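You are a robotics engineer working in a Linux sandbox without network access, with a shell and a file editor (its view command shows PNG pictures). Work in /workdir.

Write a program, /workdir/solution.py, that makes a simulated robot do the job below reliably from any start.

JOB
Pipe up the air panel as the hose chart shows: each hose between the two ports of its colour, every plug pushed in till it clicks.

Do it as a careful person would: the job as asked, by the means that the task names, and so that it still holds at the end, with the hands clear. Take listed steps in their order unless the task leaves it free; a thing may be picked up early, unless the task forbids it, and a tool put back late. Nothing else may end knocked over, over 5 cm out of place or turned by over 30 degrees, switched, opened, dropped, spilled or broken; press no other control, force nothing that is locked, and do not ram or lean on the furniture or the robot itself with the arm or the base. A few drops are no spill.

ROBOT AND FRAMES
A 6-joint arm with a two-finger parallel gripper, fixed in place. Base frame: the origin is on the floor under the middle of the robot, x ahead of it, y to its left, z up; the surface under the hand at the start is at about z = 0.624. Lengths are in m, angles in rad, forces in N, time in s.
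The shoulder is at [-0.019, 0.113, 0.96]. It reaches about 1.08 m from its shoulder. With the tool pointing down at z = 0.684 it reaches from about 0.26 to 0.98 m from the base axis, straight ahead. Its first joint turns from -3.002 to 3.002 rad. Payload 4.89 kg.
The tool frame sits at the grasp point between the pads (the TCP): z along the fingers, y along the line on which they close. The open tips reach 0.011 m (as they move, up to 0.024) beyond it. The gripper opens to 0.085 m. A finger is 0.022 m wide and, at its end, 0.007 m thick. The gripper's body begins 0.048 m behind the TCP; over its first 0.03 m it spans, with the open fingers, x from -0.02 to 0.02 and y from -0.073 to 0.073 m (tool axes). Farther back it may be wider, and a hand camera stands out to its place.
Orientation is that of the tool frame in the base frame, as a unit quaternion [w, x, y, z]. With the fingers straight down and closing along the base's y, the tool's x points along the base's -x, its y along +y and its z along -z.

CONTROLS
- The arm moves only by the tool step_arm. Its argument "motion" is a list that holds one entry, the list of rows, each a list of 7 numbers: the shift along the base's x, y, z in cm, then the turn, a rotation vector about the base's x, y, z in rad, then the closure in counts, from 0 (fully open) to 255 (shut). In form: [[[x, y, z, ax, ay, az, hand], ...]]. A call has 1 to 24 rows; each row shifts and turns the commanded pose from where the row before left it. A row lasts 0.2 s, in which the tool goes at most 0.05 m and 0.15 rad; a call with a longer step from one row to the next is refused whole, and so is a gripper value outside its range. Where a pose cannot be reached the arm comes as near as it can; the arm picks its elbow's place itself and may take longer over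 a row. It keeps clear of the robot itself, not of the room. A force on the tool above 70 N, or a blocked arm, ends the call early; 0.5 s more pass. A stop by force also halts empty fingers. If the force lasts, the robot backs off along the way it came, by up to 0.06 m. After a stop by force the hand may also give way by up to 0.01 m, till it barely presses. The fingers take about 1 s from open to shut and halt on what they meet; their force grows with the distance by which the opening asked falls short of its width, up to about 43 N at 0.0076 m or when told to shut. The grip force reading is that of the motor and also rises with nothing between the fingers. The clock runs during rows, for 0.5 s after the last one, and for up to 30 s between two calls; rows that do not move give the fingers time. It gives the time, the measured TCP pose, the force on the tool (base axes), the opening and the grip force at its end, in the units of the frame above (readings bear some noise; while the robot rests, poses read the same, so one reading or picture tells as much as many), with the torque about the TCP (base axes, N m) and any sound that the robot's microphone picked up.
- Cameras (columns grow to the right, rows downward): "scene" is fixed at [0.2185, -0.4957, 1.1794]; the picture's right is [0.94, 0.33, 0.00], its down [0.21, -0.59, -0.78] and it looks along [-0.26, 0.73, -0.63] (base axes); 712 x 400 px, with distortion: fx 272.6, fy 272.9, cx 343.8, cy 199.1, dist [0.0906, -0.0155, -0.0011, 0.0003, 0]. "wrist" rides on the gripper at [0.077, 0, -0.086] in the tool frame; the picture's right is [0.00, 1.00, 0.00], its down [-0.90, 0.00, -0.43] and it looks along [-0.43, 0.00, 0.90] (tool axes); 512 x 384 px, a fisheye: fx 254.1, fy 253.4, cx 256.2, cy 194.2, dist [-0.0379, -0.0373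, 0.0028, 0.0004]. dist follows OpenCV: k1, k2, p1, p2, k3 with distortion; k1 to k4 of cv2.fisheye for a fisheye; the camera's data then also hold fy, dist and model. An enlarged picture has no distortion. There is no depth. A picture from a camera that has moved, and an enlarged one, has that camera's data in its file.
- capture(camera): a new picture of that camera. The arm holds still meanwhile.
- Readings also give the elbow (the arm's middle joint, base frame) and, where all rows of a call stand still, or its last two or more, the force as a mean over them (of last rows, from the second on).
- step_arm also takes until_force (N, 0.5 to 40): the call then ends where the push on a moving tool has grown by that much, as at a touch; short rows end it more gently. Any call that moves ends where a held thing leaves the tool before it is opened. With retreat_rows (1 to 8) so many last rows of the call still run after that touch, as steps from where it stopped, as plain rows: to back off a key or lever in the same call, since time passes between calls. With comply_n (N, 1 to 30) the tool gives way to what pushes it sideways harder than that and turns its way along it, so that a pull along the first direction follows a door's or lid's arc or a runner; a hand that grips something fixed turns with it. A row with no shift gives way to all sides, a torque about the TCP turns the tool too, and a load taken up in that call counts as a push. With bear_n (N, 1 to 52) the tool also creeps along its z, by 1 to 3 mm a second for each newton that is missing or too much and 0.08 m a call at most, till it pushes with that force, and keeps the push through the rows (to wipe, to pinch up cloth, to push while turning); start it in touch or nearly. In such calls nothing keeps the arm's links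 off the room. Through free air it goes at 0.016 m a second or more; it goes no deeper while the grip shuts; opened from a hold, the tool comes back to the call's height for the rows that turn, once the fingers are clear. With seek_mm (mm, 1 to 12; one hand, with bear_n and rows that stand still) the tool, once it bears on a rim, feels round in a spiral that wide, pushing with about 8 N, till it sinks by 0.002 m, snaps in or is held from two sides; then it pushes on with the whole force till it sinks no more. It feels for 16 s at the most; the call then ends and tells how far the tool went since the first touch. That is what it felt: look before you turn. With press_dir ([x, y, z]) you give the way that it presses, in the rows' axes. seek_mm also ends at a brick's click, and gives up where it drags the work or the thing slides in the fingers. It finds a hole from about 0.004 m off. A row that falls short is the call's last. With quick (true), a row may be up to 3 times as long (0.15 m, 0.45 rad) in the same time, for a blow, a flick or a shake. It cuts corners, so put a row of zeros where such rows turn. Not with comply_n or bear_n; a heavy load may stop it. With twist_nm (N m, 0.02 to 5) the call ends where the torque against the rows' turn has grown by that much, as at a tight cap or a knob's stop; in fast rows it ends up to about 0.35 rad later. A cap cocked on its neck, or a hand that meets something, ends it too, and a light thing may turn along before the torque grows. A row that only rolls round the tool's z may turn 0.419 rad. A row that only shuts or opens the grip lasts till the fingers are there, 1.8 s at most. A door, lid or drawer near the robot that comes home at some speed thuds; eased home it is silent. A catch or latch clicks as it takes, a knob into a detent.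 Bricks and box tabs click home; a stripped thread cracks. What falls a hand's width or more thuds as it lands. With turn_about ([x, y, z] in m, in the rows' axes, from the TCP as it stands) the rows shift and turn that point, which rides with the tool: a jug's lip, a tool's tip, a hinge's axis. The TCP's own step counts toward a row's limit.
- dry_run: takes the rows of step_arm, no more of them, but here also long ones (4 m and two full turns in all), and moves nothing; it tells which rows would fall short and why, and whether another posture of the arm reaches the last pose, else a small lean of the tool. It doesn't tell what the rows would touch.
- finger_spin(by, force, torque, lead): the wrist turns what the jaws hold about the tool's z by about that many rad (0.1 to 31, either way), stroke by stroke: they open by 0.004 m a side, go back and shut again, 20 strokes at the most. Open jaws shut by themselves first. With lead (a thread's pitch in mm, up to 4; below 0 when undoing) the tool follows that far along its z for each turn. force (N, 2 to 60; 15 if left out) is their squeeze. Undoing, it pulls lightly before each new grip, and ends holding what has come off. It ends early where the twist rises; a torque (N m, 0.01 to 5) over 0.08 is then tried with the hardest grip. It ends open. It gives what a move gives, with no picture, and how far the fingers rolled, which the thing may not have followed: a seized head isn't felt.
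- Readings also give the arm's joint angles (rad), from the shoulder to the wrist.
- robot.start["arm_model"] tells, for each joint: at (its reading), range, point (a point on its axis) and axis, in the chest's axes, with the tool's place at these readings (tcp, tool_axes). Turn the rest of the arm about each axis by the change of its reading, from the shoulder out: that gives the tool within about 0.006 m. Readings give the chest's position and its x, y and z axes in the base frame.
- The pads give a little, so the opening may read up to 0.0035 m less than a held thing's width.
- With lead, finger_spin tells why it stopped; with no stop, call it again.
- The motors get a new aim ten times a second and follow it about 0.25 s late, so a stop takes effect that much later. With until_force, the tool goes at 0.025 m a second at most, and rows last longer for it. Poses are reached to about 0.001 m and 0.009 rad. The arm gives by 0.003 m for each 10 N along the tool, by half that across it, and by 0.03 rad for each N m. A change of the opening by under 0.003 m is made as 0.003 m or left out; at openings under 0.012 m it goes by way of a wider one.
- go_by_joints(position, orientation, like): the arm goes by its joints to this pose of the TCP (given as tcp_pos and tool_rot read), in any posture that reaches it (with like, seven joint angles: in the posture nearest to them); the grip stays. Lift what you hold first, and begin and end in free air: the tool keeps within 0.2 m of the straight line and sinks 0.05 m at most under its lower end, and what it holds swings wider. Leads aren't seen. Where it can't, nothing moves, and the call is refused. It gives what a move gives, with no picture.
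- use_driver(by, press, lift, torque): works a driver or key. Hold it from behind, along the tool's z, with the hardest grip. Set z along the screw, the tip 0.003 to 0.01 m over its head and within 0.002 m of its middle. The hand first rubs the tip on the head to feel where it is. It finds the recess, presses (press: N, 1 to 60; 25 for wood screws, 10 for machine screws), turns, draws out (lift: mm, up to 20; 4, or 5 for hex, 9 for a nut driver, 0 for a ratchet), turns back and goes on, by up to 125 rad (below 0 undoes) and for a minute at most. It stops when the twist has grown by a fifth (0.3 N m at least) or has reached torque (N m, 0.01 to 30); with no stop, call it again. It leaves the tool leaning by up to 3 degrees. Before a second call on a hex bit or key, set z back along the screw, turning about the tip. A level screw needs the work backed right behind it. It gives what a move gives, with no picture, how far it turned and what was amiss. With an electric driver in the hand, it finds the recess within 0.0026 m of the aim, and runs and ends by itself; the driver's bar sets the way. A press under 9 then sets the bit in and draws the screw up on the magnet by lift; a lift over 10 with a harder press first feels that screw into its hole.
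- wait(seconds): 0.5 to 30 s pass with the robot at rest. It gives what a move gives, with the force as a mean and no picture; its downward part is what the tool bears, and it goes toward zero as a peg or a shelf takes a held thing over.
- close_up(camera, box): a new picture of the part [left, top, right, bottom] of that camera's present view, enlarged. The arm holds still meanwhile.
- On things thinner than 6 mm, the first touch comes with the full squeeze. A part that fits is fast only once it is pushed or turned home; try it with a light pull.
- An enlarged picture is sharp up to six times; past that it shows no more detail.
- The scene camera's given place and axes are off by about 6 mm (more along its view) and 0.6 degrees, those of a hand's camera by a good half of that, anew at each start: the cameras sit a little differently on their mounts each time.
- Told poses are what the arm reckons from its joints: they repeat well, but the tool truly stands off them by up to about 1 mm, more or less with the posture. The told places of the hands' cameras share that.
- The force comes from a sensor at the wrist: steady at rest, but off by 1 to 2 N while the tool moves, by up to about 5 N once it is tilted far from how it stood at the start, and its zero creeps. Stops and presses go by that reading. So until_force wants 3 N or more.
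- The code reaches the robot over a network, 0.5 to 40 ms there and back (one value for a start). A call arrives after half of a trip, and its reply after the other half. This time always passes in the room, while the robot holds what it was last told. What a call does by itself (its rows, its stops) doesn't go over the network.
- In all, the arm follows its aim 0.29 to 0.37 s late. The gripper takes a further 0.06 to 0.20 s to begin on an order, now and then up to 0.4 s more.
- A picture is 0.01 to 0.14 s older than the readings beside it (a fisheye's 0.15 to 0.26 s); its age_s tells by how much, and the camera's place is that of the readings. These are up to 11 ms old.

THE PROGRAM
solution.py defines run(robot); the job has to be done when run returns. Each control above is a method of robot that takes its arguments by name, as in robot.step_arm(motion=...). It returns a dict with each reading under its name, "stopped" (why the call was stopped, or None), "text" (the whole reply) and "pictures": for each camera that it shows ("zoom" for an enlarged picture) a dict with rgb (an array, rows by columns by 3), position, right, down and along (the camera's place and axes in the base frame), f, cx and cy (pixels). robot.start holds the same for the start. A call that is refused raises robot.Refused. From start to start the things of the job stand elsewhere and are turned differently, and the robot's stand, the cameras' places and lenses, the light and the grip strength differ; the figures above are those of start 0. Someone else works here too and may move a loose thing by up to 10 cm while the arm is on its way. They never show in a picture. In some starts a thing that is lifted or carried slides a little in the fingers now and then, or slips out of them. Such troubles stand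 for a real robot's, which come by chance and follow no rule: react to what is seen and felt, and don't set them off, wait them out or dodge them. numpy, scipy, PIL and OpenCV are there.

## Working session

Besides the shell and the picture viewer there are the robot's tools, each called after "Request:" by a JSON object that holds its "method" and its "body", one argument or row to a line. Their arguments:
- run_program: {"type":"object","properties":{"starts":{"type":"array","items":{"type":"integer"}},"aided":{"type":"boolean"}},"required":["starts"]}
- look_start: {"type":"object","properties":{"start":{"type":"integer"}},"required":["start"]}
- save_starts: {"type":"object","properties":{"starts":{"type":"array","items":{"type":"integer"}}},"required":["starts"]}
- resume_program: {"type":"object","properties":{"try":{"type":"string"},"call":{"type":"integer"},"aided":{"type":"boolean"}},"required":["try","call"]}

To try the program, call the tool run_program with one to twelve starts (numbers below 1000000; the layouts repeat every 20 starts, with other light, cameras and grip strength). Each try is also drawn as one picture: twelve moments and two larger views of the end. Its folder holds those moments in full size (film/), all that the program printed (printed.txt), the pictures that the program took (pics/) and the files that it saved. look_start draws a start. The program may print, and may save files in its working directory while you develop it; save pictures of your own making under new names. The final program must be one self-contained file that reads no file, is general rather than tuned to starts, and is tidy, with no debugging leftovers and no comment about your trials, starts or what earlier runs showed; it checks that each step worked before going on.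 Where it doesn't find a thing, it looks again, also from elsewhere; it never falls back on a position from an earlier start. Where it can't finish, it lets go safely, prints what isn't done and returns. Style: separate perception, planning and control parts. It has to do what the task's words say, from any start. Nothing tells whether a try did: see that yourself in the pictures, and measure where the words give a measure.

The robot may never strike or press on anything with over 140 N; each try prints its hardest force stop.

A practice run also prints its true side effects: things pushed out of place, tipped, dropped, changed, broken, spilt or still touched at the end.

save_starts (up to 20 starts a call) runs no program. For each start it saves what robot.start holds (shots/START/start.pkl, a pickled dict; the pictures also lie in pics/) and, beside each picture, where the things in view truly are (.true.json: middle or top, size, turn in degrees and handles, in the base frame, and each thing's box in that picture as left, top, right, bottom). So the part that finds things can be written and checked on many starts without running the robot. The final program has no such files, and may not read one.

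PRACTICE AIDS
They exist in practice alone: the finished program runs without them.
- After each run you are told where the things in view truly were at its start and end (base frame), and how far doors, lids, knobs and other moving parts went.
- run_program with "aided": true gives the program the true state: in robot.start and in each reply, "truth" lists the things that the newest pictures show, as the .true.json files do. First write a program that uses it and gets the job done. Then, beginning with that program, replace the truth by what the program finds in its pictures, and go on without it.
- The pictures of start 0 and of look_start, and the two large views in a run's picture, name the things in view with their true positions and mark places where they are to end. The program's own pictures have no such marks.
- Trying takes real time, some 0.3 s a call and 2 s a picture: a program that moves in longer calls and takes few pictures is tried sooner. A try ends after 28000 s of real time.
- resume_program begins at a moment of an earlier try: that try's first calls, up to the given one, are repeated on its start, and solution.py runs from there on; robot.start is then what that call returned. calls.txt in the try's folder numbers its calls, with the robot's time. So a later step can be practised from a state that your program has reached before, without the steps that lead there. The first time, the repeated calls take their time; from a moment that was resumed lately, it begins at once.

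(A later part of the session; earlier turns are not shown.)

```bash
cd /workdir && cat src/50_arm.py src/40_plan.py
```

```text
# ---------------------------------------------------------------------------------------------------------------------
# Control: the arm
# ---------------------------------------------------------------------------------------------------------------------

ROWS_PER_CALL = 24
TURN_PER_ROW = 0.13
SHUT = 255.0


def pose_of(reading):
    """The TCP's position and the tool's axes."""
    return np.array(reading["tcp_pos"], float), Rotation.from_quat(np.roll(reading["tool_rot"], -1)).as_matrix()


class Arm:
    """Moves the tool along straight lines and takes pictures with the hand's camera.

    Each move tells whether it ran to its end; halted is set when one does not, and clicked when a click is heard.
    """

    def __init__(self, robot):
        self.robot = robot
        self.reading = robot.start
        self.closure = 0.0
        self.first_width = self.width
        self.mount = np.zeros(6)
        self.clicked = False
        self.halted = False

    @property
    def position(self):
        return pose_of(self.reading)[0]

    @property
    def axes(self):
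        return pose_of(self.reading)[1]

    @property
    def force(self):
        return np.array(self.reading.get("mean force", self.reading["ft_force"]), float)

    @property
    def width(self):
        return self.reading["width"]

    @property
    def slipping(self):
        """Whether the fingers have closed further since they took hold."""
        return self.width < self.first_width - 0.0009

    def _run(self, rows, **options):
        for first in range(0, len(rows), ROWS_PER_CALL):
            self.reading = self.robot.step_arm(motion=[rows[first:first + ROWS_PER_CALL]], **options)
            self.clicked |= any(word in str(self.reading.get("heard")) for word in ("snap", "click"))
            if self.reading.get("heard"): log('      heard', self.reading['heard'], self.reading['clock'])  #DBG
            if self.reading["stopped"]:
                log('      stop', self.reading['stopped'][:70], self.reading['clock'], self.force, 'z %.3f' % self.position[2])  #DBG
                self.halted = True
                return False
        return True

    def _still(self, count):
        return [[0.0] * 6 + [self.closure]] * count

    def shift(self, shift, turn=np.zeros(3), pace=0.04, settle=2, **options):
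        """Moves the aim by so much, at most by pace in a row, and then rests for so many rows."""
        count = int(np.ceil(max(np.linalg.norm(shift) / pace, np.linalg.norm(turn) / TURN_PER_ROW, 1)))
        row = [*map(float, shift * 100 / count), *map(float, turn / count), self.closure]
        return self._run([row] * count + self._still(settle), **options)

    def move(self, position, axes=None, **options):
        turn = np.zeros(3) if axes is None else Rotation.from_matrix(axes @ self.axes.T).as_rotvec()
        return self.shift(position - self.position, turn, **options)

    def move_upright(self, position, yaw, lean=0.0, **options):
        """Moves with the fingers down, turning the way round that keeps the wrist within its range."""
        roll = self.reading["joint angles"][-1]
        turn = roll - wrap(roll - yaw + yaw_of(-self.axes[:, 0]))
        if abs(turn) > 2 and not self.shift((position - self.position) / 2, turn / 2 * UP, **options):
            return False
        return self.move(position, facing(yaw, lean), **options)

    def set_opening(self, width):
        self.closure = float(np.clip(SHUT * (1 - width / FULL_OPENING), 0, SHUT))
        self._run(self._still(1))
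        self.first_width = self.width

    def place_camera(self, position, axes):
        return self.move(position - axes @ CAMERA_IN_TOOL, axes)

    def first_view(self):
        return View(self.robot.start["pictures"]["wrist"], self.mount)

    def wide_view(self):
        return View(self.robot.capture(camera="wrist")["pictures"]["wrist"], self.mount)

    def close_view(self, box):
        return View(self.robot.close_up(camera="wrist", box=[int(v) for v in box])["pictures"]["zoom"], self.mount)

    def aimed_view(self, point, size):
        """A close view of so many pixels round a point."""
        lens, (position, axes) = self.first_view(), pose_of(self.robot.start)
        pixel = lens.project(position + axes @ self.axes.T @ (point - self.position))
        corner = np.clip(pixel - size / 2, 0, np.array(lens.rgb.shape[1::-1]) - size)
        return self.close_view([*corner, *(corner + size)])


# ---------------------------------------------------------------------------------------------------------------------
# Planning: grasps
# ---------------------------------------------------------------------------------------------------------------------

TIP_CLEARANCE = 0.001
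GRIP_DEPTH = FINGER_REACH + TIP_CLEARANCE - SLEEVE_RADIUS
GRIP_BEHIND = 0.002
FAIR_COST = 20


@dataclass
class Grasp:
    """How the open fingers reach a round thing, and how much is in their way.

    They come down off to one side by sideways + swerve, slide in by swerve just above it, and then sink round it.
    """
    point: np.ndarray
    axis: np.ndarray
    radius: float
    opening: float
    sideways: float
    swerve: float
    cost: float


def fixed_points(panel, seated):
    """The outline, seen from above, of the ports and the plugs in them."""
    places = [(side, 0.0) for side in np.arange(-0.32, 0.321, 0.004)]
    places += [(PORT_OFFSETS[port] + side, front) for port in seated
               for side in (-SLEEVE_RADIUS, SLEEVE_RADIUS) for front in np.arange(0, 0.033, 0.004)]
    return panel.at(*np.transpose(places), PORT_HEIGHT)


def fit_fingers(point, axis, radius, obstacles, fixed):
    """The best way to straddle a round thing among loose obstacles and fixed ones."""
    way = unit(axis * [1, 1, 0])
    frame = np.array([way, np.cross(UP, way), UP])
    along, across, above = frame @ (obstacles - point).T
    near = (np.abs(along) < FINGER_HALF_WIDTH + 0.001) & (above > -0.013)
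    low, raised = across[near & (above <= radius + 0.005)], across[near & (above > radius + 0.005)]
    gaps, chosen, cost = np.arange(0.0015, 0.0061, 0.0005), [], 0.0
    for side in (1, -1):
        outside = side * low[side * low >= 0] - (radius + gaps[:, None] + FINGER_THICKNESS)
        costs = (ramp(outside, 0.002, -0.003) ** 2).sum(axis=1) + ((0.006 - gaps) / 0.002) ** 2
        chosen.append(gaps[costs.argmin()])
        cost += costs.min()
    opening, sideways = 2 * radius + sum(chosen), (chosen[0] - chosen[1]) / 2
    swerves = np.arange(-16, 17) * 0.002
    outside = np.abs(raised - sideways - swerves[:, None]) - opening / 2 - FINGER_THICKNESS
    costs = (ramp(outside, 0.003, -0.003) ** 2).sum(axis=1) + 500 * np.abs(swerves)
    along, across, _ = frame @ (fixed - point).T
    across = across[np.abs(along) < KNUCKLE_HALF_WIDTH] - sideways
    costs[(np.abs(across - swerves[:, None]) < opening / 2 + 2 * FINGER_THICKNESS + 0.002).any(axis=1)] = np.inf
    if (np.abs(across) < opening / 2 + KNUCKLE_THICKNESS).any():
        cost = np.inf
    return Grasp(point, axis, radius, opening, sideways, swerves[costs.argmin()], cost + costs.min())


def others_than(point, axis, radius, colour, points, colours):
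    """The points that belong neither to a straight round thing nor to its shadow."""
    offsets = points - point
    across = offsets @ unit(np.cross(UP, axis))
    shadow = (colours == BLACK) & (offsets[:, 2] < 0.001)
    within = (np.abs(across) < radius + 0.003) & (offsets[:, 2] < 0.012)
    return points[~((np.isin(colours, (colour, BRASS)) | shadow) & within)]


def sleeve_grasps(plug, points, colours, fixed):
    """Grasps along a plug's sleeve, cheapest just behind its middle."""
    obstacles = others_than(plug.centre, plug.axis, SLEEVE_RADIUS, plug.colour, points, colours)
    doubt = 60 * ramp(plug.score, 0.6, 0.3)
    for behind in GRIP_BEHIND + np.arange(-0.002, 0.0061, 0.002):
        grasp = fit_fingers(plug.centre - behind * plug.axis, plug.axis, SLEEVE_RADIUS, obstacles, fixed)
        yield replace(grasp, cost=grasp.cost + doubt + abs(behind - GRIP_BEHIND) * 1000)


def hose_grasps(plug, points, colours, fixed):
    """Grasps on straight pieces of hose near a plug, cheapest right behind it."""
    own = points[colours == plug.colour]
    for seed in own[::12]:
        piece = own[np.linalg.norm(own - seed, axis=1) < 0.013]
        point = piece.mean(axis=0)
        ahead = (plug.centre - point) * [1, 1, 0]
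        if len(piece) < 60 or np.linalg.norm(ahead) < FINGER_HALF_WIDTH - PLUG_TAIL + 0.002:
            continue
        variances, directions = np.linalg.eigh(np.cov(piece[:, :2].T))
        if variances[0] > 0.0024 ** 2:
            continue
        axis = np.append(directions[:, 1], 0) * np.copysign(1, directions[:, 1] @ ahead[:2])
        obstacles = others_than(point, axis, HOSE_RADIUS, plug.colour, points, colours)
        grasp = fit_fingers(point, axis, HOSE_RADIUS, obstacles, fixed)
        astray = np.linalg.norm(unit(ahead) - (axis + plug.axis) / 2) + 0.3 * np.linalg.norm(axis - plug.axis)
        astray += abs(point[2] - plug.centre[2]) / np.linalg.norm(ahead)
        yield replace(grasp, cost=grasp.cost + FAIR_COST + 100 * np.linalg.norm(ahead) + 60 * astray * (plug.score > 0))


def choose_grasp(plug, points, colours, panel, seated, misses):
    """The best grasp on a plug or the hose behind it, away from places where a grasp has failed, or None."""
    def cost(grasp):
        return grasp.cost + 40 * count_near(grasp.point, misses)

    def at_seated_end(grasp):
        side, front, height = panel.place_of(grasp.point)
        return height > 0.025 and any(np.hypot(side - PORT_OFFSETS[port], front) < 0.15
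                                      for port, colour in seated.items() if colour == plug.colour)

    fixed = fixed_points(panel, seated)
    grasps = [grasp for grasp in hose_grasps(plug, points, colours, fixed) if not at_seated_end(grasp)]
    if plug.score > 0:
        grasps += sleeve_grasps(plug, points, colours, fixed)
    return min((grasp for grasp in grasps if grasp.cost < np.inf), key=cost, default=None)


def is_overlaid(plug, points, colours):
    """Whether a hose passes over a plug's front half, so that lifting the plug would take it along on the stem."""
    along, across, above = np.array([plug.axis, plug.across, UP]) @ (points - plug.centre).T
    own = (colours == BRASS) | ((colours == plug.colour) & (along < SLEEVE_HALF + 0.004))
    over = (along > 0) & (along < PLUG_TIP + 0.002) & (np.abs(across) < 0.004) & (above > -0.005)
    return plug.score > 0 and (over & ~own).sum() > 24


def is_better_later(plug, grasp, waits):
    """Whether to leave a loose hose's plug for now, when it has been left so many times before."""
    return (plug.weighed_down and waits < 3) or (grasp.cost > FAIR_COST and waits < 1)


def lean_to_reach(point):
    """How far the fingers must lean outward to reach a point with ease; below 0 where there is reach to spare."""
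    return (np.linalg.norm(point[..., :2] - FIRST_JOINT, axis=-1) + 0.02 - UPRIGHT_REACH) / HAND_LENGTH


def grasp_lean(grasp, goal):
    """The lean at which to take a plug so that the arm reaches both it and, holding it level, its goal."""
    return np.clip(max(lean_to_reach(grasp.point), lean_to_reach(goal) + np.arcsin(grasp.axis[2])), 0, 0.3)


def pose_at_face(panel, port, hold):
    """The TCP's position and the tool's axes that hold a plug level with its tip at a port's mouth."""
    axes = facing(panel.yaw, -hold.pitch)
    return panel.ports[port] - axes @ hold.tip, axes


# ---------------------------------------------------------------------------------------------------------------------
# Planning: the order of moves
# ---------------------------------------------------------------------------------------------------------------------

# How far apart a hose's plugs come to rest when it is lowered by one of them to the bench or to a port.
PARKED_SPREAD = 0.11
PLUGGED_SPREAD = 0.14

LAY_FRONT = 0.10
PARKING_SIDE = 0.37
LANES = np.arange(-0.44, 0.441, 0.005)


@dataclass
class Move:
    """Take a plug to a port or, with no port, lay it down at a side; the hose's other plug is to land at landing."""
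    plug: Plug
    port: int
    side: float
    landing: float


def loop_between(left, right, front):
    """The course (side, front) of a hose whose two ends lie at these places."""
    half = (right - left) / 2
    angle = np.linspace(0, np.pi, 120)
    depth = np.sqrt(HOSE_HALF_LENGTH ** 2 - half ** 2)
    return np.column_stack([left + half * (1 - np.cos(angle)), front + depth * np.sin(angle)])


def landing_room(course, way):
    """For each lane, the room that a course leaves to a hanging plug that touches down and slides out to there."""
    slide = np.linspace(0, 1, 12)[:, None]
    track = np.dstack(np.broadcast_arrays(LANES + way * (0.08 * slide - 0.07), 0.19 - 0.11 * slide))
    return (course.query(track)[0] + 0.025 * ramp(slide, 0.7, 0)).min(axis=0)


def left_and_right(hose, panel):
    """A hose's plugs by the leg of its loop that they end (0 left, 1 right), even if the legs cross."""
    if not hose.plugs:
        return {}
    left = sum(plug.across for plug in hose.plugs)
    legs = [(plug.centre - 0.18 * plug.axis) @ left for plug in hose.plugs]
    if len(legs) == 1 and len(hose.course):
        legs.append(panel.at(*hose.course.mean(axis=0), 0) @ left)
    return {int(leg < np.mean(legs)): plug for leg, plug in zip(legs, hose.plugs)}


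def clearing_move(plug, hoses, panel, ports, anchor, tried):
    """The move that lays a plug where there is most room, away from lanes already tried.

    anchor is the one of the hose's ports that holds it, if one does; the hose then lies best toward the other.
    """
    others = KDTree(np.vstack([hose.course for hose in hoses if hose.colour != plug.colour]))
    room = others.query(np.dstack(np.meshgrid(LANES, LAY_FRONT + np.arange(-0.02, 0.07, 0.01))))[0].min(axis=0)
    worth = np.minimum(room, 0.07) - 0.01 * np.abs(LANES - panel.place_of(plug.centre)[0])
    worth -= 0.05 * ramp(lean_to_reach(panel.at(LANES, LAY_FRONT, 0)), 0.05, 0.25)
    worth -= sum(0.025 * ramp(np.abs(LANES - lane), 0.06, 0.02) for lane in tried)
    if anchor is not None:
        span = np.abs(LANES - PORT_OFFSETS[anchor])
        worth -= 0.015 * ramp(span, 0.16, 0.22) + (span < 0.09) + (span > 0.22)
        worth -= 0.03 * (np.abs(LANES - PORT_OFFSETS[ports].mean()) > span)
        return Move(plug, None, LANES[worth.argmax()], None)
    options = []
    ends = [end for end, other in left_and_right(hoses[plug.colour], panel).items() if other is plug]
    for way in (1 - 2 * end for end in ends or (0, 1)):
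        landings = LANES + way * PARKED_SPREAD
        total = worth + 0.3 * np.interp(landings, LANES, np.minimum(landing_room(others, way), 0.06), -1, -1)
        options.append((total.max(), LANES[total.argmax()], landings[total.argmax()]))
    return Move(plug, None, *max(options)[1:])


class Sequencer:
    """Finds the order of moves that best keeps loose plugs in the open and takes upper hoses first.

    In a state each hose is AS_SEEN, PLUGGED or parked at one end of the bench (-1 or 1).
    """
    AS_SEEN, PLUGGED = 0, 2

    def __init__(self, hoses, chart, panel, setbacks, parked):
        self.hoses, self.chart, self.setbacks, self.parked = hoses, chart, setbacks, parked
        self.plugs = [left_and_right(hose, panel) for hose in hoses]
        self.bays = {bay for bay in (-1, 1) if lean_to_reach(panel.at(bay * LANES[-1], LAY_FRONT, 0)) < 0.2}
        self.courses, self.ends = {}, {}
        for colour, hose in enumerate(hoses):
            self.courses[colour, self.AS_SEEN] = KDTree(hose.course)
            self.ends[colour, self.AS_SEEN] = [panel.place_of(plug.centre)[:2] for plug in self.plugs[colour].values()]
            self.courses[colour, self.PLUGGED] = KDTree(loop_between(*PORT_OFFSETS[chart[colour]], 0))
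            for bay in self.bays:
                sides = bay * PARKING_SIDE + np.array([-0.5, 0.5]) * PARKED_SPREAD
                self.courses[colour, bay] = KDTree(loop_between(*sides, LAY_FRONT - PLUG_TIP))
                self.ends[colour, bay] = [(side, LAY_FRONT) for side in sides]
        self.landing_room = {(key, way): landing_room(course, way)
                             for key, course in self.courses.items() for way in (-1, 1)}
        self.best = lru_cache(None)(self._best)
        self.hindrance = lru_cache(None)(self._hindrance)

    def _hindrance(self, hose, other):
        """For each plug of a hose, how much another hose stands in the way of lifting by it."""
        if other[1] == self.AS_SEEN:
            covered = hose[1] == self.AS_SEEN and other[0] in self.hoses[hose[0]].beneath
        else:
            covered = self.courses[hose].count_neighbors(self.courses[other], 0.005) > 0
        loose = other[1] != self.PLUGGED and bool(self.plugs[other[0]])
        room = self.courses[other].query(self.ends[hose])[0]
        return covered * (3.0 if loose else 1.0) + 4 * ramp(room, 0.024 if other[1] == hose[1] else 0.04, 0.012)

    def _options(self, state, colour):
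        """Each way to move a hose as (cost, its new status, which plug, port, side, landing)."""
        others = [other for other in enumerate(state) if other[0] != colour]
        as_seen = state[colour] == self.AS_SEEN
        lifting = sum(self.hindrance((colour, state[colour]), other) for other in others)
        for end, cost in zip(self.plugs[colour] if as_seen else (0, 1), lifting):
            way = 1 - 2 * end
            crowding = 6 * ramp(np.min([self.landing_room[other, way] for other in others], axis=0), 0.06, 0.0) ** 2
            if as_seen:
                cost += self.setbacks(self.plugs[colour][end])
                for bay in self.bays - set(state) if colour not in self.parked else ():
                    side, landing = bay * PARKING_SIDE + way * np.array([-0.5, 0.5]) * PARKED_SPREAD
                    yield cost + 1.8 + 0.5 * np.interp(landing, LANES, crowding), bay, end, None, side, landing
            port = self.chart[colour][end]
            stretch = way * (LANES - PORT_OFFSETS[port]) - PLUGGED_SPREAD
            costs = np.where((stretch > -0.001) & (stretch < 0.10), crowding + 6 * stretch, np.inf)
            yield cost + costs.min(), self.PLUGGED, end, port, PORT_OFFSETS[port], LANES[costs.argmin()]

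    def _best(self, state):
        """The least cost of finishing from a state, and the first move."""
        plans = []
        for colour, status in enumerate(state):
            if status != self.PLUGGED and self.plugs[colour]:
                for cost, after, *move in self._options(state, colour):
                    later = self.best(state[:colour] + (after,) + state[colour + 1:])[0]
                    plans.append((cost + (0.9 if after == self.PLUGGED else 1.0) * later, colour, move))
        return min(plans, key=lambda plan: plan[0], default=(0.0, None, None))

    def first_move(self):
        cost, colour, (end, *where) = self.best((self.AS_SEEN,) * len(self.hoses))
        state, text = [0] * 6, ''  #DBG
        while self.best(tuple(state))[1] is not None:  #DBG
            c, k, (e, port, side, landing) = self.best(tuple(state)); state[k] = int(np.sign(side)) if port is None else 2  #DBG
            text += ' %s%s>%s(%.2f,%.1f)' % (COLOURS[k], 'LR'[e], 'park' if port is None else port, landing, c - (1 if port is None else 0.9) * self.best(tuple(state))[0])  #DBG
        log('   plan %.1f' % cost, text, {COLOURS[h.colour]: [COLOURS[o] for o in h.beneath] for h in self.hoses if h.beneath and h.plugs})  #DBG
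        return Move(self.plugs[colour][end], *where)


def choose_move(hoses, chart, seated, panel, setbacks, parked):
    """The next move, or None if nothing of the open hoses is in sight.

    A hose that is begun is finished first. One that shows no plug worth another go is shifted by some other part.
    """
    hoses = [replace(hose, plugs=[plug for plug in hose.plugs if setbacks(plug) < 14]) for hose in hoses]
    unfinished = [hose for hose in hoses if not all(port in seated for port in chart[hose.colour])]
    begun = [hose for hose in unfinished if hose.colour in seated.values()]
    fresh = [hose for hose in unfinished if hose.plugs and hose.colour not in seated.values()]
    second = min((plug for hose in begun for plug in hose.plugs), key=setbacks, default=None)
    if second:
        port, = (port for port in chart[second.colour] if port not in seated)
        return Move(second, port, PORT_OFFSETS[port], None)
    if fresh:
        free = [replace(hose, plugs=[]) if hose.colour in seated.values() else hose for hose in hoses]
        return Sequencer(free, chart, panel, setbacks, parked).first_move()
    handles = [open_spot(hose, hoses, panel, setbacks) for hose in unfinished if len(hose.course)]
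    return Move(min(handles, key=setbacks), None, 0.0, None) if handles else None


def open_spot(hose, hoses, panel, setbacks):
    """A place to take a hose by while no loose plug of it shows."""
    others = KDTree(np.vstack([other.course for other in hoses if other.colour != hose.colour]))
    places = hose.course[::4]
    spots = [Plug(hose.colour, panel.at(*place, HOSE_RADIUS), panel.inward) for place in places]
    worth = np.minimum(others.query(places)[0], 0.04) + 0.2 * np.minimum(places[:, 1], 0.3)
    return spots[np.argmax(worth - [0.01 * setbacks(spot) for spot in spots])]
```

View /workdir/runs/039_start142/film.png

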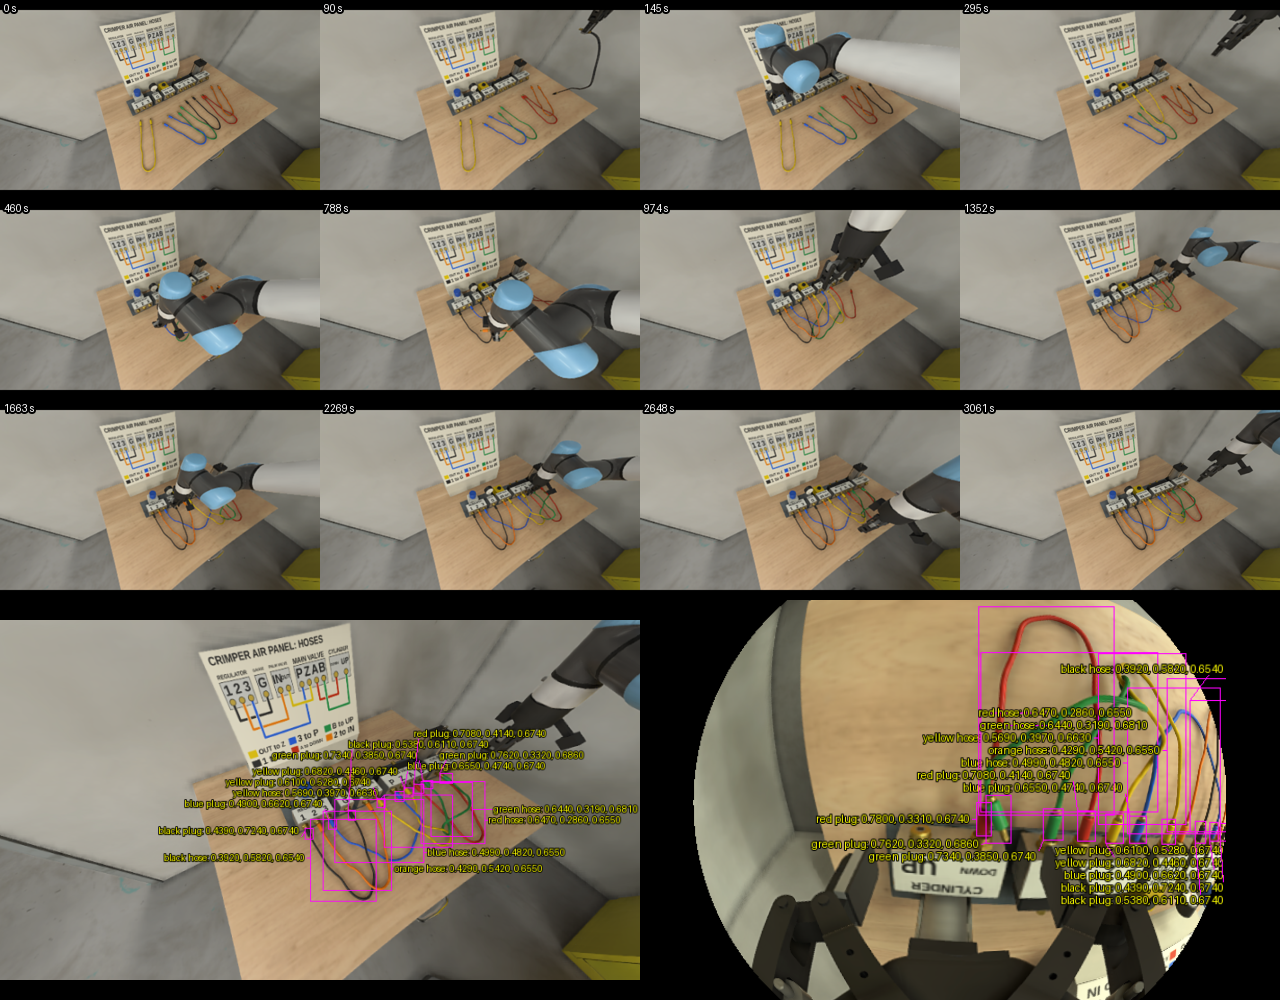

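```bash
cd /workdir && head -150 runs/039_start142/calls.txt | cut -c1-170; ls runs/039_start142/pics | head -30
```

```text
1 3.1 s step_arm
2 3.1 s capture
3 5.0 s step_arm
4 5.0 s close_up
5 7.2 s step_arm
6 7.2 s close_up
7 9.7 s step_arm
8 9.7 s close_up
9 11.9 s step_arm
10 12.0 s close_up
11 14.2 s step_arm
12 14.2 s close_up
13 16.5 s step_arm
14 16.5 s close_up
15 18.7 s step_arm
16 18.7 s close_up
17 21.0 s step_arm
18 21.0 s close_up
19 23.2 s step_arm
20 23.2 s close_up
21 25.7 s step_arm
22 25.7 s close_up
23 28.6 s step_arm
24 28.6 s close_up
25 32.1 s step_arm
26 32.1 s close_up
27 34.0 s step_arm
28 34.0 s close_up
29 36.1 s step_arm
30 36.1 s close_up
31 38.2 s step_arm
32 38.2 s close_up
33 40.0 s step_arm
34 40.0 s close_up
35 41.9 s step_arm
36 41.9 s close_up
37 45.6 s step_arm
38 45.6 s close_up
39 47.5 s step_arm
40 47.5 s close_up
41 49.4 s step_arm
42 49.4 s close_up
43 51.5 s step_arm
44 53.1 s step_arm
45 56.9 s step_arm
46 58.2 s step_arm
47 60.4 s step_arm
48 61.7 s step_arm
49 63.1 s step_arm
50 67.6 s step_arm
51 84.3 s step_arm
52 87.7 s step_arm
53 89.8 s step_arm
54 92.8 s step_arm
55 97.5 s step_arm
56 101.4 s step_arm
57 102.6 s step_arm
58 104.3 s step_arm
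59 105.3 s step_arm
60 107.3 s step_arm
61 107.3 s close_up
62 109.4 s step_arm
63 109.4 s close_up
64 111.3 s step_arm
65 111.3 s close_up
66 113.3 s step_arm
67 113.3 s close_up
68 115.2 s step_arm
69 115.2 s close_up
70 117.3 s step_arm
71 117.3 s close_up
72 122.2 s step_arm
73 122.2 s close_up
74 124.0 s step_arm
75 124.0 s close_up
76 125.9 s step_arm
77 125.9 s close_up
78 127.2 s step_arm
79 129.5 s step_arm
80 129.5 s close_up
81 131.3 s step_arm
82 131.3 s close_up
83 133.2 s step_arm
84 133.2 s close_up
85 135.1 s step_arm
86 135.1 s close_up
87 137.1 s step_arm
88 137.1 s close_up
89 139.0 s step_arm
90 139.0 s close_up
91 141.7 s step_arm
92 141.7 s close_up
93 143.3 s step_arm
94 143.3 s close_up
95 145.2 s step_arm
96 145.2 s close_up
97 147.3 s step_arm
98 148.9 s step_arm
99 152.8 s step_arm
100 154.0 s step_arm
101 156.3 s step_arm
102 157.5 s step_arm
103 158.7 s step_arm
104 163.2 s step_arm
105 178.5 s step_arm
106 184.0 s step_arm
107 185.8 s step_arm
108 188.9 s step_arm
109 193.6 s step_arm
110 196.7 s step_arm
111 196.7 s close_up
112 200.0 s step_arm
113 200.0 s close_up
114 204.3 s step_arm
115 206.1 s step_arm
116 207.7 s step_arm
117 209.8 s step_arm
118 211.2 s step_arm
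119 212.9 s step_arm
120 214.5 s step_arm
121 215.9 s step_arm
122 217.2 s step_arm
123 218.2 s step_arm
124 219.7 s step_arm
125 221.2 s step_arm
126 224.5 s step_arm
127 224.5 s close_up
128 226.4 s step_arm
129 226.4 s close_up
130 228.2 s step_arm
131 228.2 s close_up
132 230.1 s step_arm
133 230.1 s close_up
134 232.2 s step_arm
135 232.2 s close_up
136 234.0 s step_arm
137 234.0 s close_up
138 237.4 s step_arm
139 237.4 s close_up
140 239.2 s step_arm
141 239.2 s close_up
142 241.1 s step_arm
143 241.1 s close_up
144 243.1 s step_arm
145 245.3 s step_arm
146 249.2 s step_arm
147 250.4 s step_arm
148 252.7 s step_arm
149 253.9 s step_arm
150 255.3 s step_arm
000_scene.json
000_scene.png
000_wrist.json
000_wrist.png
002_wrist.json
002_wrist.png
004_zoom.json
004_zoom.png
007_zoom.json
007_zoom.png
009_zoom.json
009_zoom.png
011_zoom.json
011_zoom.png
014_zoom.json
014_zoom.png
016_zoom.json
016_zoom.png
018_zoom.json
018_zoom.png
021_zoom.json
021_zoom.png
023_zoom.json
023_zoom.png
025_zoom.json
025_zoom.png
028_zoom.json
028_zoom.png
030_zoom.json
030_zoom.png
```

```bash
cd /workdir && python3 - <<'E'
L=[l.split() for l in open('runs/039_start142/calls.txt')]
prev=0; out=[]
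for l in L:
    n,t,k=int(l[0]),float(l[1]),l[3]
    if 900<t<1400:
        out.append('%d:%s'%(n,'P' if k!='step_arm' else '%.1f'%(t-prev))+('(%d)'%t if n%10==0 else ''))
    prev=t
print(' '.join(out))
E
cat runs/039_start142/pics/030_zoom.json; cat tmp/ends.py
```

```text
506:2.2 507:1.3 508:1.4 509:4.5 510:16.7(924) 511:3.3 512:2.0 513:3.1 514:4.7 515:3.4 516:P 517:3.2 518:P 519:4.4 520:1.9(950) 521:1.6 522:2.1 523:1.6 524:1.6 525:1.7 526:1.4 527:1.3 528:1.0 529:1.4 530:1.5(965) 531:2.6 532:P 533:2.1 534:P 535:2.1 536:P 537:1.8 538:P 539:2.1 540:P(976) 541:1.8 542:P 543:5.0 544:P 545:1.8 546:P 547:1.8 548:P 549:1.9 550:2.2(990) 551:3.9 552:1.2 553:2.3 554:1.2 555:1.4 556:4.5 557:2.2 558:3.2 559:P 560:3.3(1014) 561:P 562:4.4 563:1.8 564:1.7 565:2.0 566:1.7 567:1.6 568:1.6 569:1.5 570:1.2(1031) 571:1.1 572:1.4 573:1.2 574:2.5 575:P 576:2.1 577:P 578:2.0 579:P 580:1.9(1043) 581:P 582:1.9 583:P 584:2.0 585:P 586:3.6 587:P 588:1.9 589:P 590:1.8(1055) 591:P 592:2.0 593:2.7 594:3.8 595:1.7 596:2.2 597:1.2 598:2.1 599:2.6 600:4.5(1077) 601:16.7 602:4.6 603:1.8 604:3.1 605:4.8 606:3.2 607:P 608:3.2 609:P 610:4.3(1119) 611:1.9 612:1.6 613:2.0 614:1.5 615:1.6 616:1.7 617:1.2 618:1.2 619:1.1 620:1.4(1134) 621:1.3 622:2.6 623:P 624:1.9 625:P 626:2.0 627:P 628:1.9 629:P 630:1.9(1146) 631:P 632:1.8 633:P 634:3.7 635:P 636:1.9 637:P 638:1.9 639:P 640:2.2(1157) 641:1.6 642:2.6 643:1.3 644:2.2 645:1.3 646:1.4 647:3.2 648:11.4 649:3.2 650:P(1186) 651:3.2 652:P 653:4.5 654:1.9 655:1.6 656:2.1 657:1.2 658:1.7 659:3.1 660:4.9(1210) 661:P 662:3.2 663:P 664:4.4 665:1.9 666:1.6 667:2.1 668:1.2 669:1.2 670:1.3(1227) 671:2.0 672:3.1 673:4.8 674:P 675:3.3 676:P 677:4.5 678:1.9 679:1.6 680:2.0(1250) 681:1.3 682:1.6 683:3.3 684:4.8 685:P 686:3.2 687:P 688:4.5 689:1.8 690:1.7(1272) 691:2.0 692:1.5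 693:1.2 694:1.3 695:2.0 696:3.0 697:4.8 698:P 699:3.3 700:P(1291) 701:4.6 702:1.9 703:1.6 704:2.0 705:1.3 706:1.6 707:3.2 708:4.9 709:P 710:3.2(1315) 711:P 712:4.6 713:1.9 714:1.6 715:2.0 716:1.3 717:1.6 718:3.2 719:4.8 720:P(1336) 721:3.3 722:P 723:4.5 724:1.9 725:1.6 726:2.1 727:1.2 728:1.7 729:3.3 730:4.8(1361) 731:P 732:3.2 733:P 734:4.6 735:1.8 736:1.7 737:2.0 738:1.3 739:1.6 740:1.5(1379) 741:3.4 742:1.7 743:0.8 744:1.1 745:2.0 746:P 747:1.9 748:P 749:2.0 750:P(1391) 751:1.9 752:P 753:2.0 754:P 755:1.9 756:P
{"position": [0.1895, 0.7473, 1.0496], "right": [-0.7205, 0.6935, 0.0001], "down": [0.6272, 0.6516, 0.4266], "along": [0.2958, 0.3074, -0.9045], "f": 451.8, "cx": 253.4, "cy": 449.6, "age_s": 0.191}import sys,glob,cv2,numpy as np
rows=[]
for r in sys.argv[1:]:
    fs=sorted(glob.glob(r+'/pics/*_zoom.png'),key=lambda f:int(f.split('/')[-1].split('_')[0]))[-6:]
    import json
    fs.sort(key=lambda f:json.load(open(f[:-4]+'.json'))['position'][0])
    ims=[cv2.resize(cv2.imread(f),(260,260),interpolation=cv2.INTER_AREA) for f in (fs[1],fs[3],fs[4])]
    im=np.hstack(ims); cv2.putText(im,r[-3:],(4,250),0,0.8,(255,0,255),2); rows.append(np.pad(im,((0,4),(0,10),(0,0))))
cv2.imwrite('tmp/o.png',np.vstack([np.hstack(rows[i:i+2]) for i in range(0,len(rows),2)]))
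```

```bash
cd /workdir && cat > tmp/bycall.py <<'E'
import sys,glob,cv2,numpy as np,json
r=sys.argv[1]; a,b=int(sys.argv[2]),int(sys.argv[3]); S=int(sys.argv[4]) if len(sys.argv)>4 else 260; W=int(sys.argv[5]) if len(sys.argv)>5 else 6
calls=[int(l.split()[0]) for l in open(r+'/calls.txt') if 'close_up' in l]
fs=sorted(glob.glob(r+'/pics/*_zoom.png'),key=lambda f:int(f.split('/')[-1].split('_')[0]))
assert len(fs)==len(calls),(len(fs),len(calls))
ims=[]
for c,f in zip(calls,fs):
    if a<=c<=b:
        im=cv2.resize(cv2.imread(f),(S,S),interpolation=cv2.INTER_AREA); cv2.putText(im,str(c),(4,20),0,0.7,(255,0,255),2); ims.append(im)
while len(ims)%W: ims.append(np.zeros_like(ims[0]))
cv2.imwrite('tmp/o.png',np.vstack([np.hstack(ims[i:i+W]) for i in range(0,len(ims),W)]))
E
python3 tmp/bycall.py runs/039_start142 575 663
```

```text
(no output)
```

View /workdir/tmp/o.png

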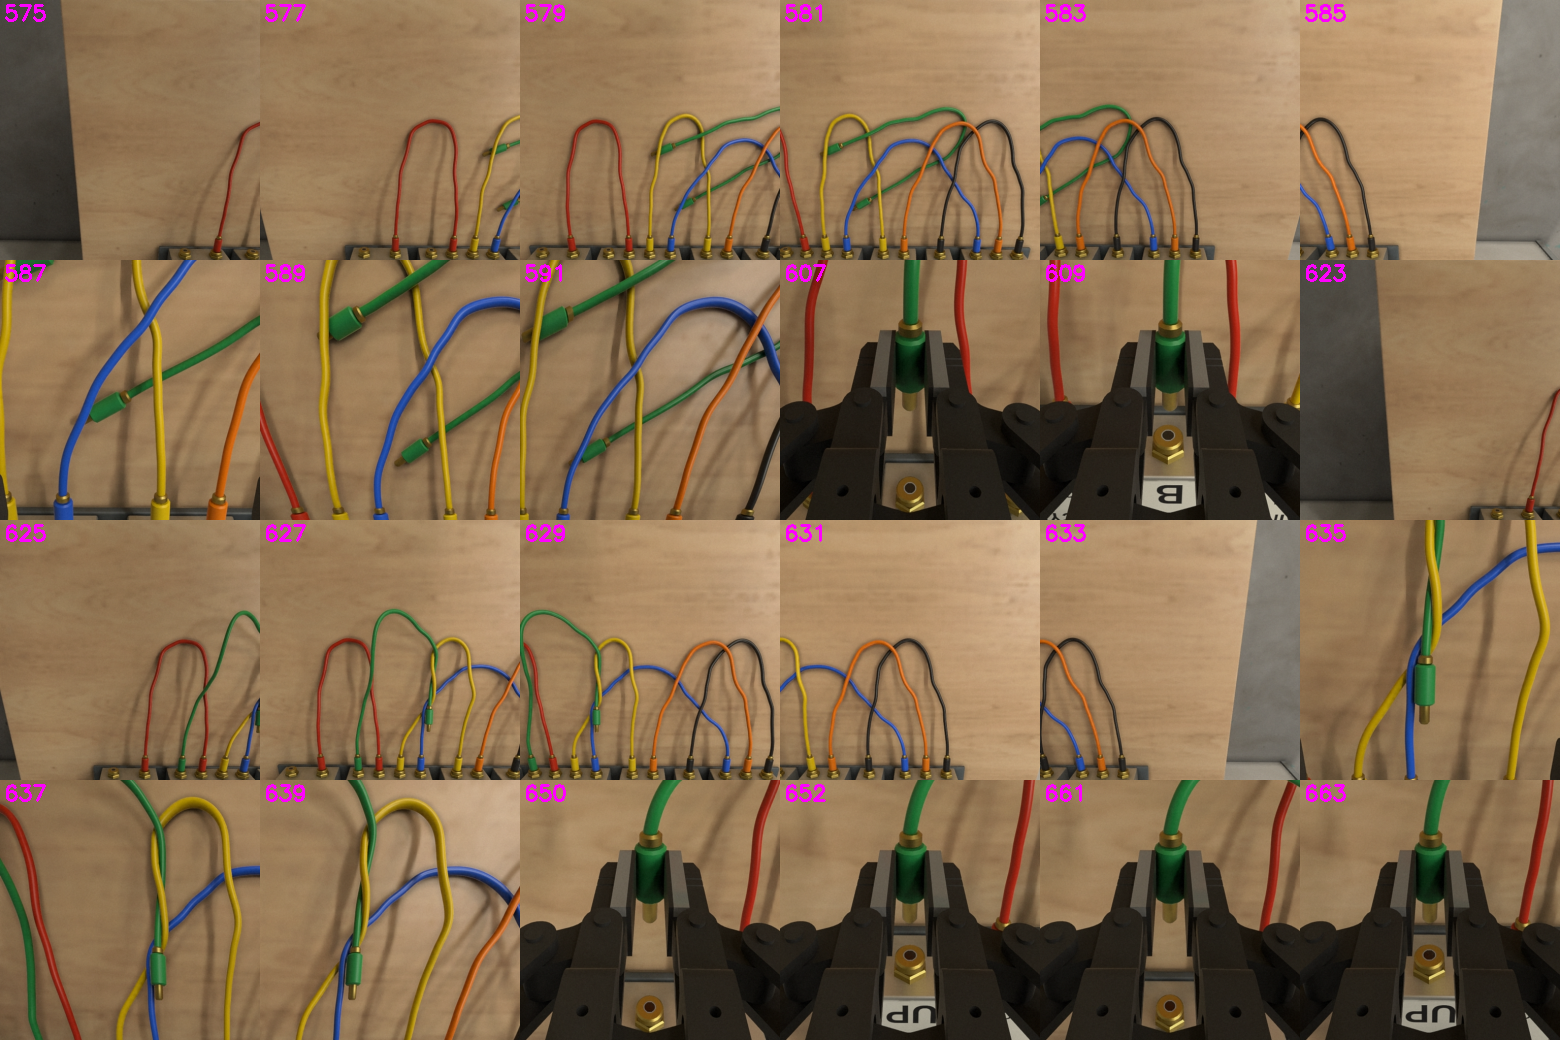

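```bash
cd /workdir && python3 tmp/bycall.py runs/039_start142 664 800; python3 - <<'E'
L=[l.split() for l in open('runs/039_start142/calls.txt')]
prev=0; out=[]
for l in L:
    n,t,k=int(l[0]),float(l[1]),l[3]
    if 1350<t<1750:
        out.append('%d:%s'%(n,'P' if k!='step_arm' else '%.1f'%(t-prev))+('(%d)'%t if n%10==0 else ''))
    prev=t
print(' '.join(out))
E
```

```text
726:2.1 727:1.2 728:1.7 729:3.3 730:4.8(1361) 731:P 732:3.2 733:P 734:4.6 735:1.8 736:1.7 737:2.0 738:1.3 739:1.6 740:1.5(1379) 741:3.4 742:1.7 743:0.8 744:1.1 745:2.0 746:P 747:1.9 748:P 749:2.0 750:P(1391) 751:1.9 752:P 753:2.0 754:P 755:1.9 756:P 757:4.7 758:P 759:1.9 760:P(1404) 761:1.8 762:P 763:1.4 764:2.0 765:P 766:1.9 767:P 768:2.1 769:P 770:1.8(1415) 771:P 772:1.9 773:P 774:1.8 775:P 776:4.7 777:P 778:1.9 779:P 780:1.9(1427) 781:P 782:1.3 783:2.3 784:P 785:1.8 786:P 787:2.1 788:P 789:2.1 790:P(1437) 791:1.8 792:P 793:2.1 794:P 795:4.5 796:P 797:1.9 798:P 799:1.8 800:P(1449) 801:1.4 802:2.1 803:P 804:2.0 805:P 806:1.9 807:P 808:2.0 809:P 810:2.1(1460) 811:P 812:2.1 813:P 814:4.1 815:P 816:1.9 817:P 818:1.8 819:P 820:2.2(1472) 821:2.2 822:2.7 823:1.6 824:1.7 825:1.2 826:1.4 827:2.9 828:6.8 829:4.4 830:1.2(1498) 831:1.9 832:1.0 833:2.4 834:P 835:2.1 836:P 837:1.9 838:P 839:2.0 840:P(1510) 841:2.1 842:P 843:2.0 844:P 845:3.5 846:P 847:1.9 848:P 849:1.9 850:P(1521) 851:1.6 852:3.2 853:P 854:2.1 855:P 856:1.8 857:P 858:1.9 859:P 860:1.9(1534) 861:P 862:2.0 863:P 864:4.9 865:P 866:1.8 867:P 868:1.9 869:P 870:1.5(1546) 871:2.7 872:P 873:2.0 874:P 875:1.9 876:P 877:2.0 878:P 879:1.9 880:P(1556) 881:2.1 882:P 883:4.0 884:P 885:2.0 886:P 887:1.9 888:P 889:1.6 890:3.2(1571) 891:P 892:2.1 893:P 894:1.8 895:P 896:1.9 897:P 898:2.1 899:P 900:2.0(1581) 901:P 902:5.0 903:P 904:1.8 905:P 906:1.9 907:P 908:1.6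 909:2.6 910:P(1594) 911:2.1 912:P 913:1.8 914:P 915:1.9 916:P 917:1.8 918:P 919:1.9 920:P(1603) 921:4.4 922:P 923:1.8 924:P 925:1.9 926:P 927:1.6 928:3.5 929:P 930:2.0(1619) 931:P 932:1.9 933:P 934:2.0 935:P 936:1.9 937:P 938:2.1 939:P 940:4.7(1631) 941:P 942:1.8 943:P 944:1.9 945:P 946:1.6 947:2.6 948:P 949:1.9 950:P(1641) 951:2.0 952:P 953:1.9 954:P 955:1.9 956:P 957:2.0 958:P 959:4.2 960:P(1653) 961:1.8 962:P 963:1.9 964:P 965:2.3 966:1.6 967:2.5 968:1.2 969:2.2 970:1.3(1668) 971:1.4 972:1.1 973:0.9 974:1.3 975:1.4 976:1.0 977:2.9 978:P 979:1.8 980:P(1680) 981:2.1 982:P 983:1.9 984:P 985:2.0 986:P 987:1.9 988:P 989:3.3 990:P(1691) 991:1.9 992:P 993:1.9 994:P 995:1.3 996:2.5 997:P 998:2.0 999:P 1000:1.9(1702) 1001:P 1002:1.9 1003:P 1004:2.0 1005:P 1006:2.1 1007:P 1008:2.8 1009:P 1010:1.9(1713) 1011:P 1012:1.9 1013:P 1014:1.9 1015:1.6 1016:2.5 1017:1.2 1018:2.3 1019:1.2 1020:1.5(1727) 1021:1.0 1022:1.0 1023:1.0 1024:1.5 1025:1.0 1026:2.4 1027:P 1028:2.1 1029:P 1030:2.1(1739) 1031:P 1032:1.8 1033:P 1034:1.9 1035:P 1036:2.0 1037:P
```

View /workdir/tmp/o.png

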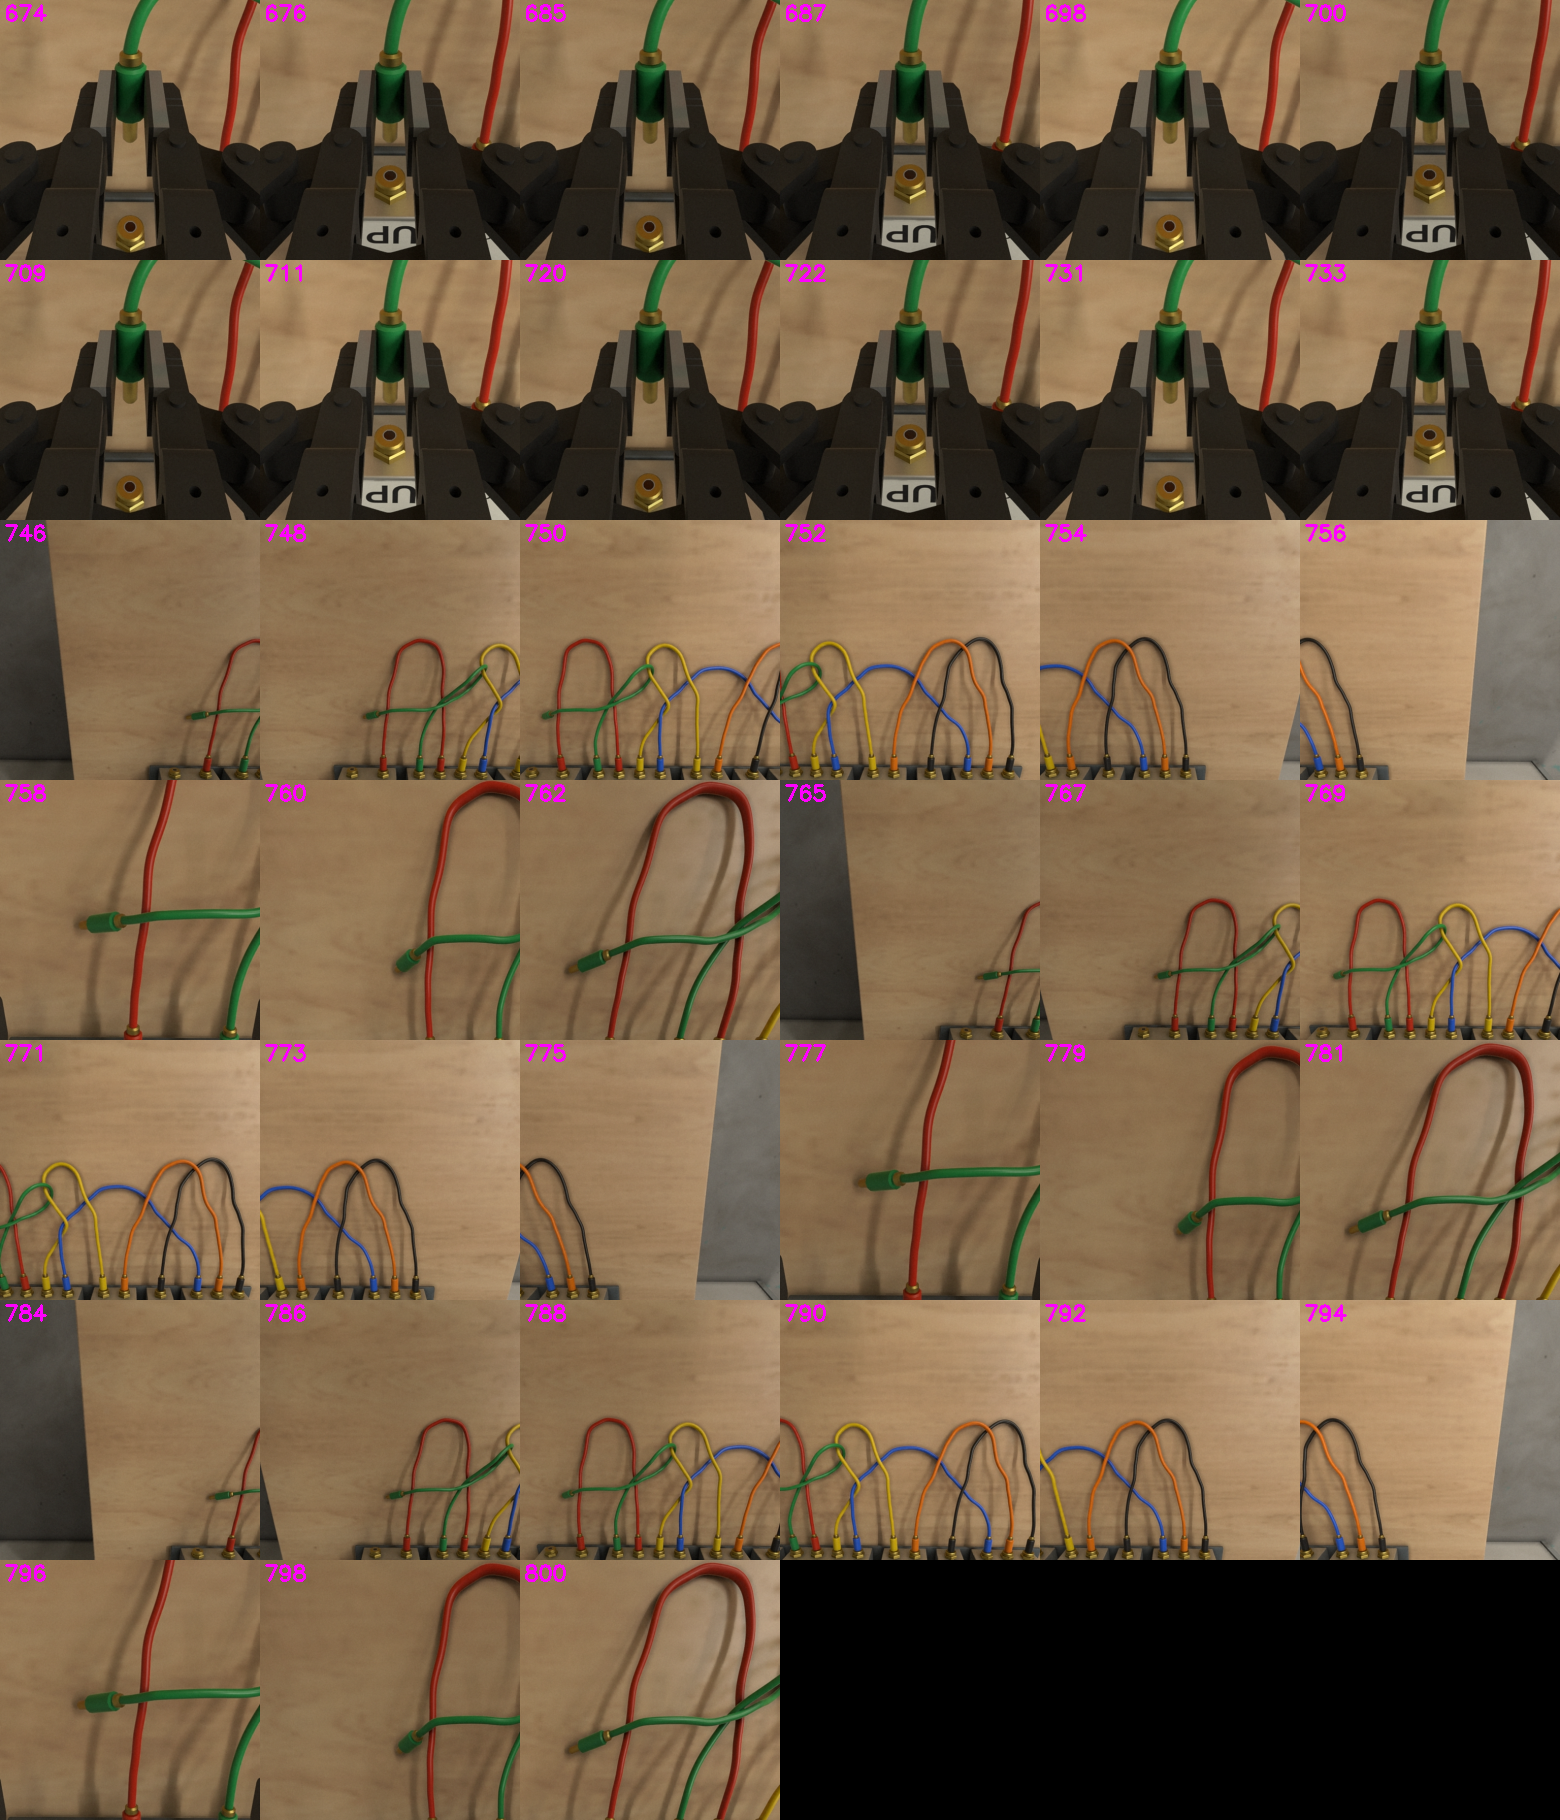

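```bash
cd /workdir && python3 tmp/bycall.py runs/039_start142 801 900 200 9
```

```text
(no output)
```

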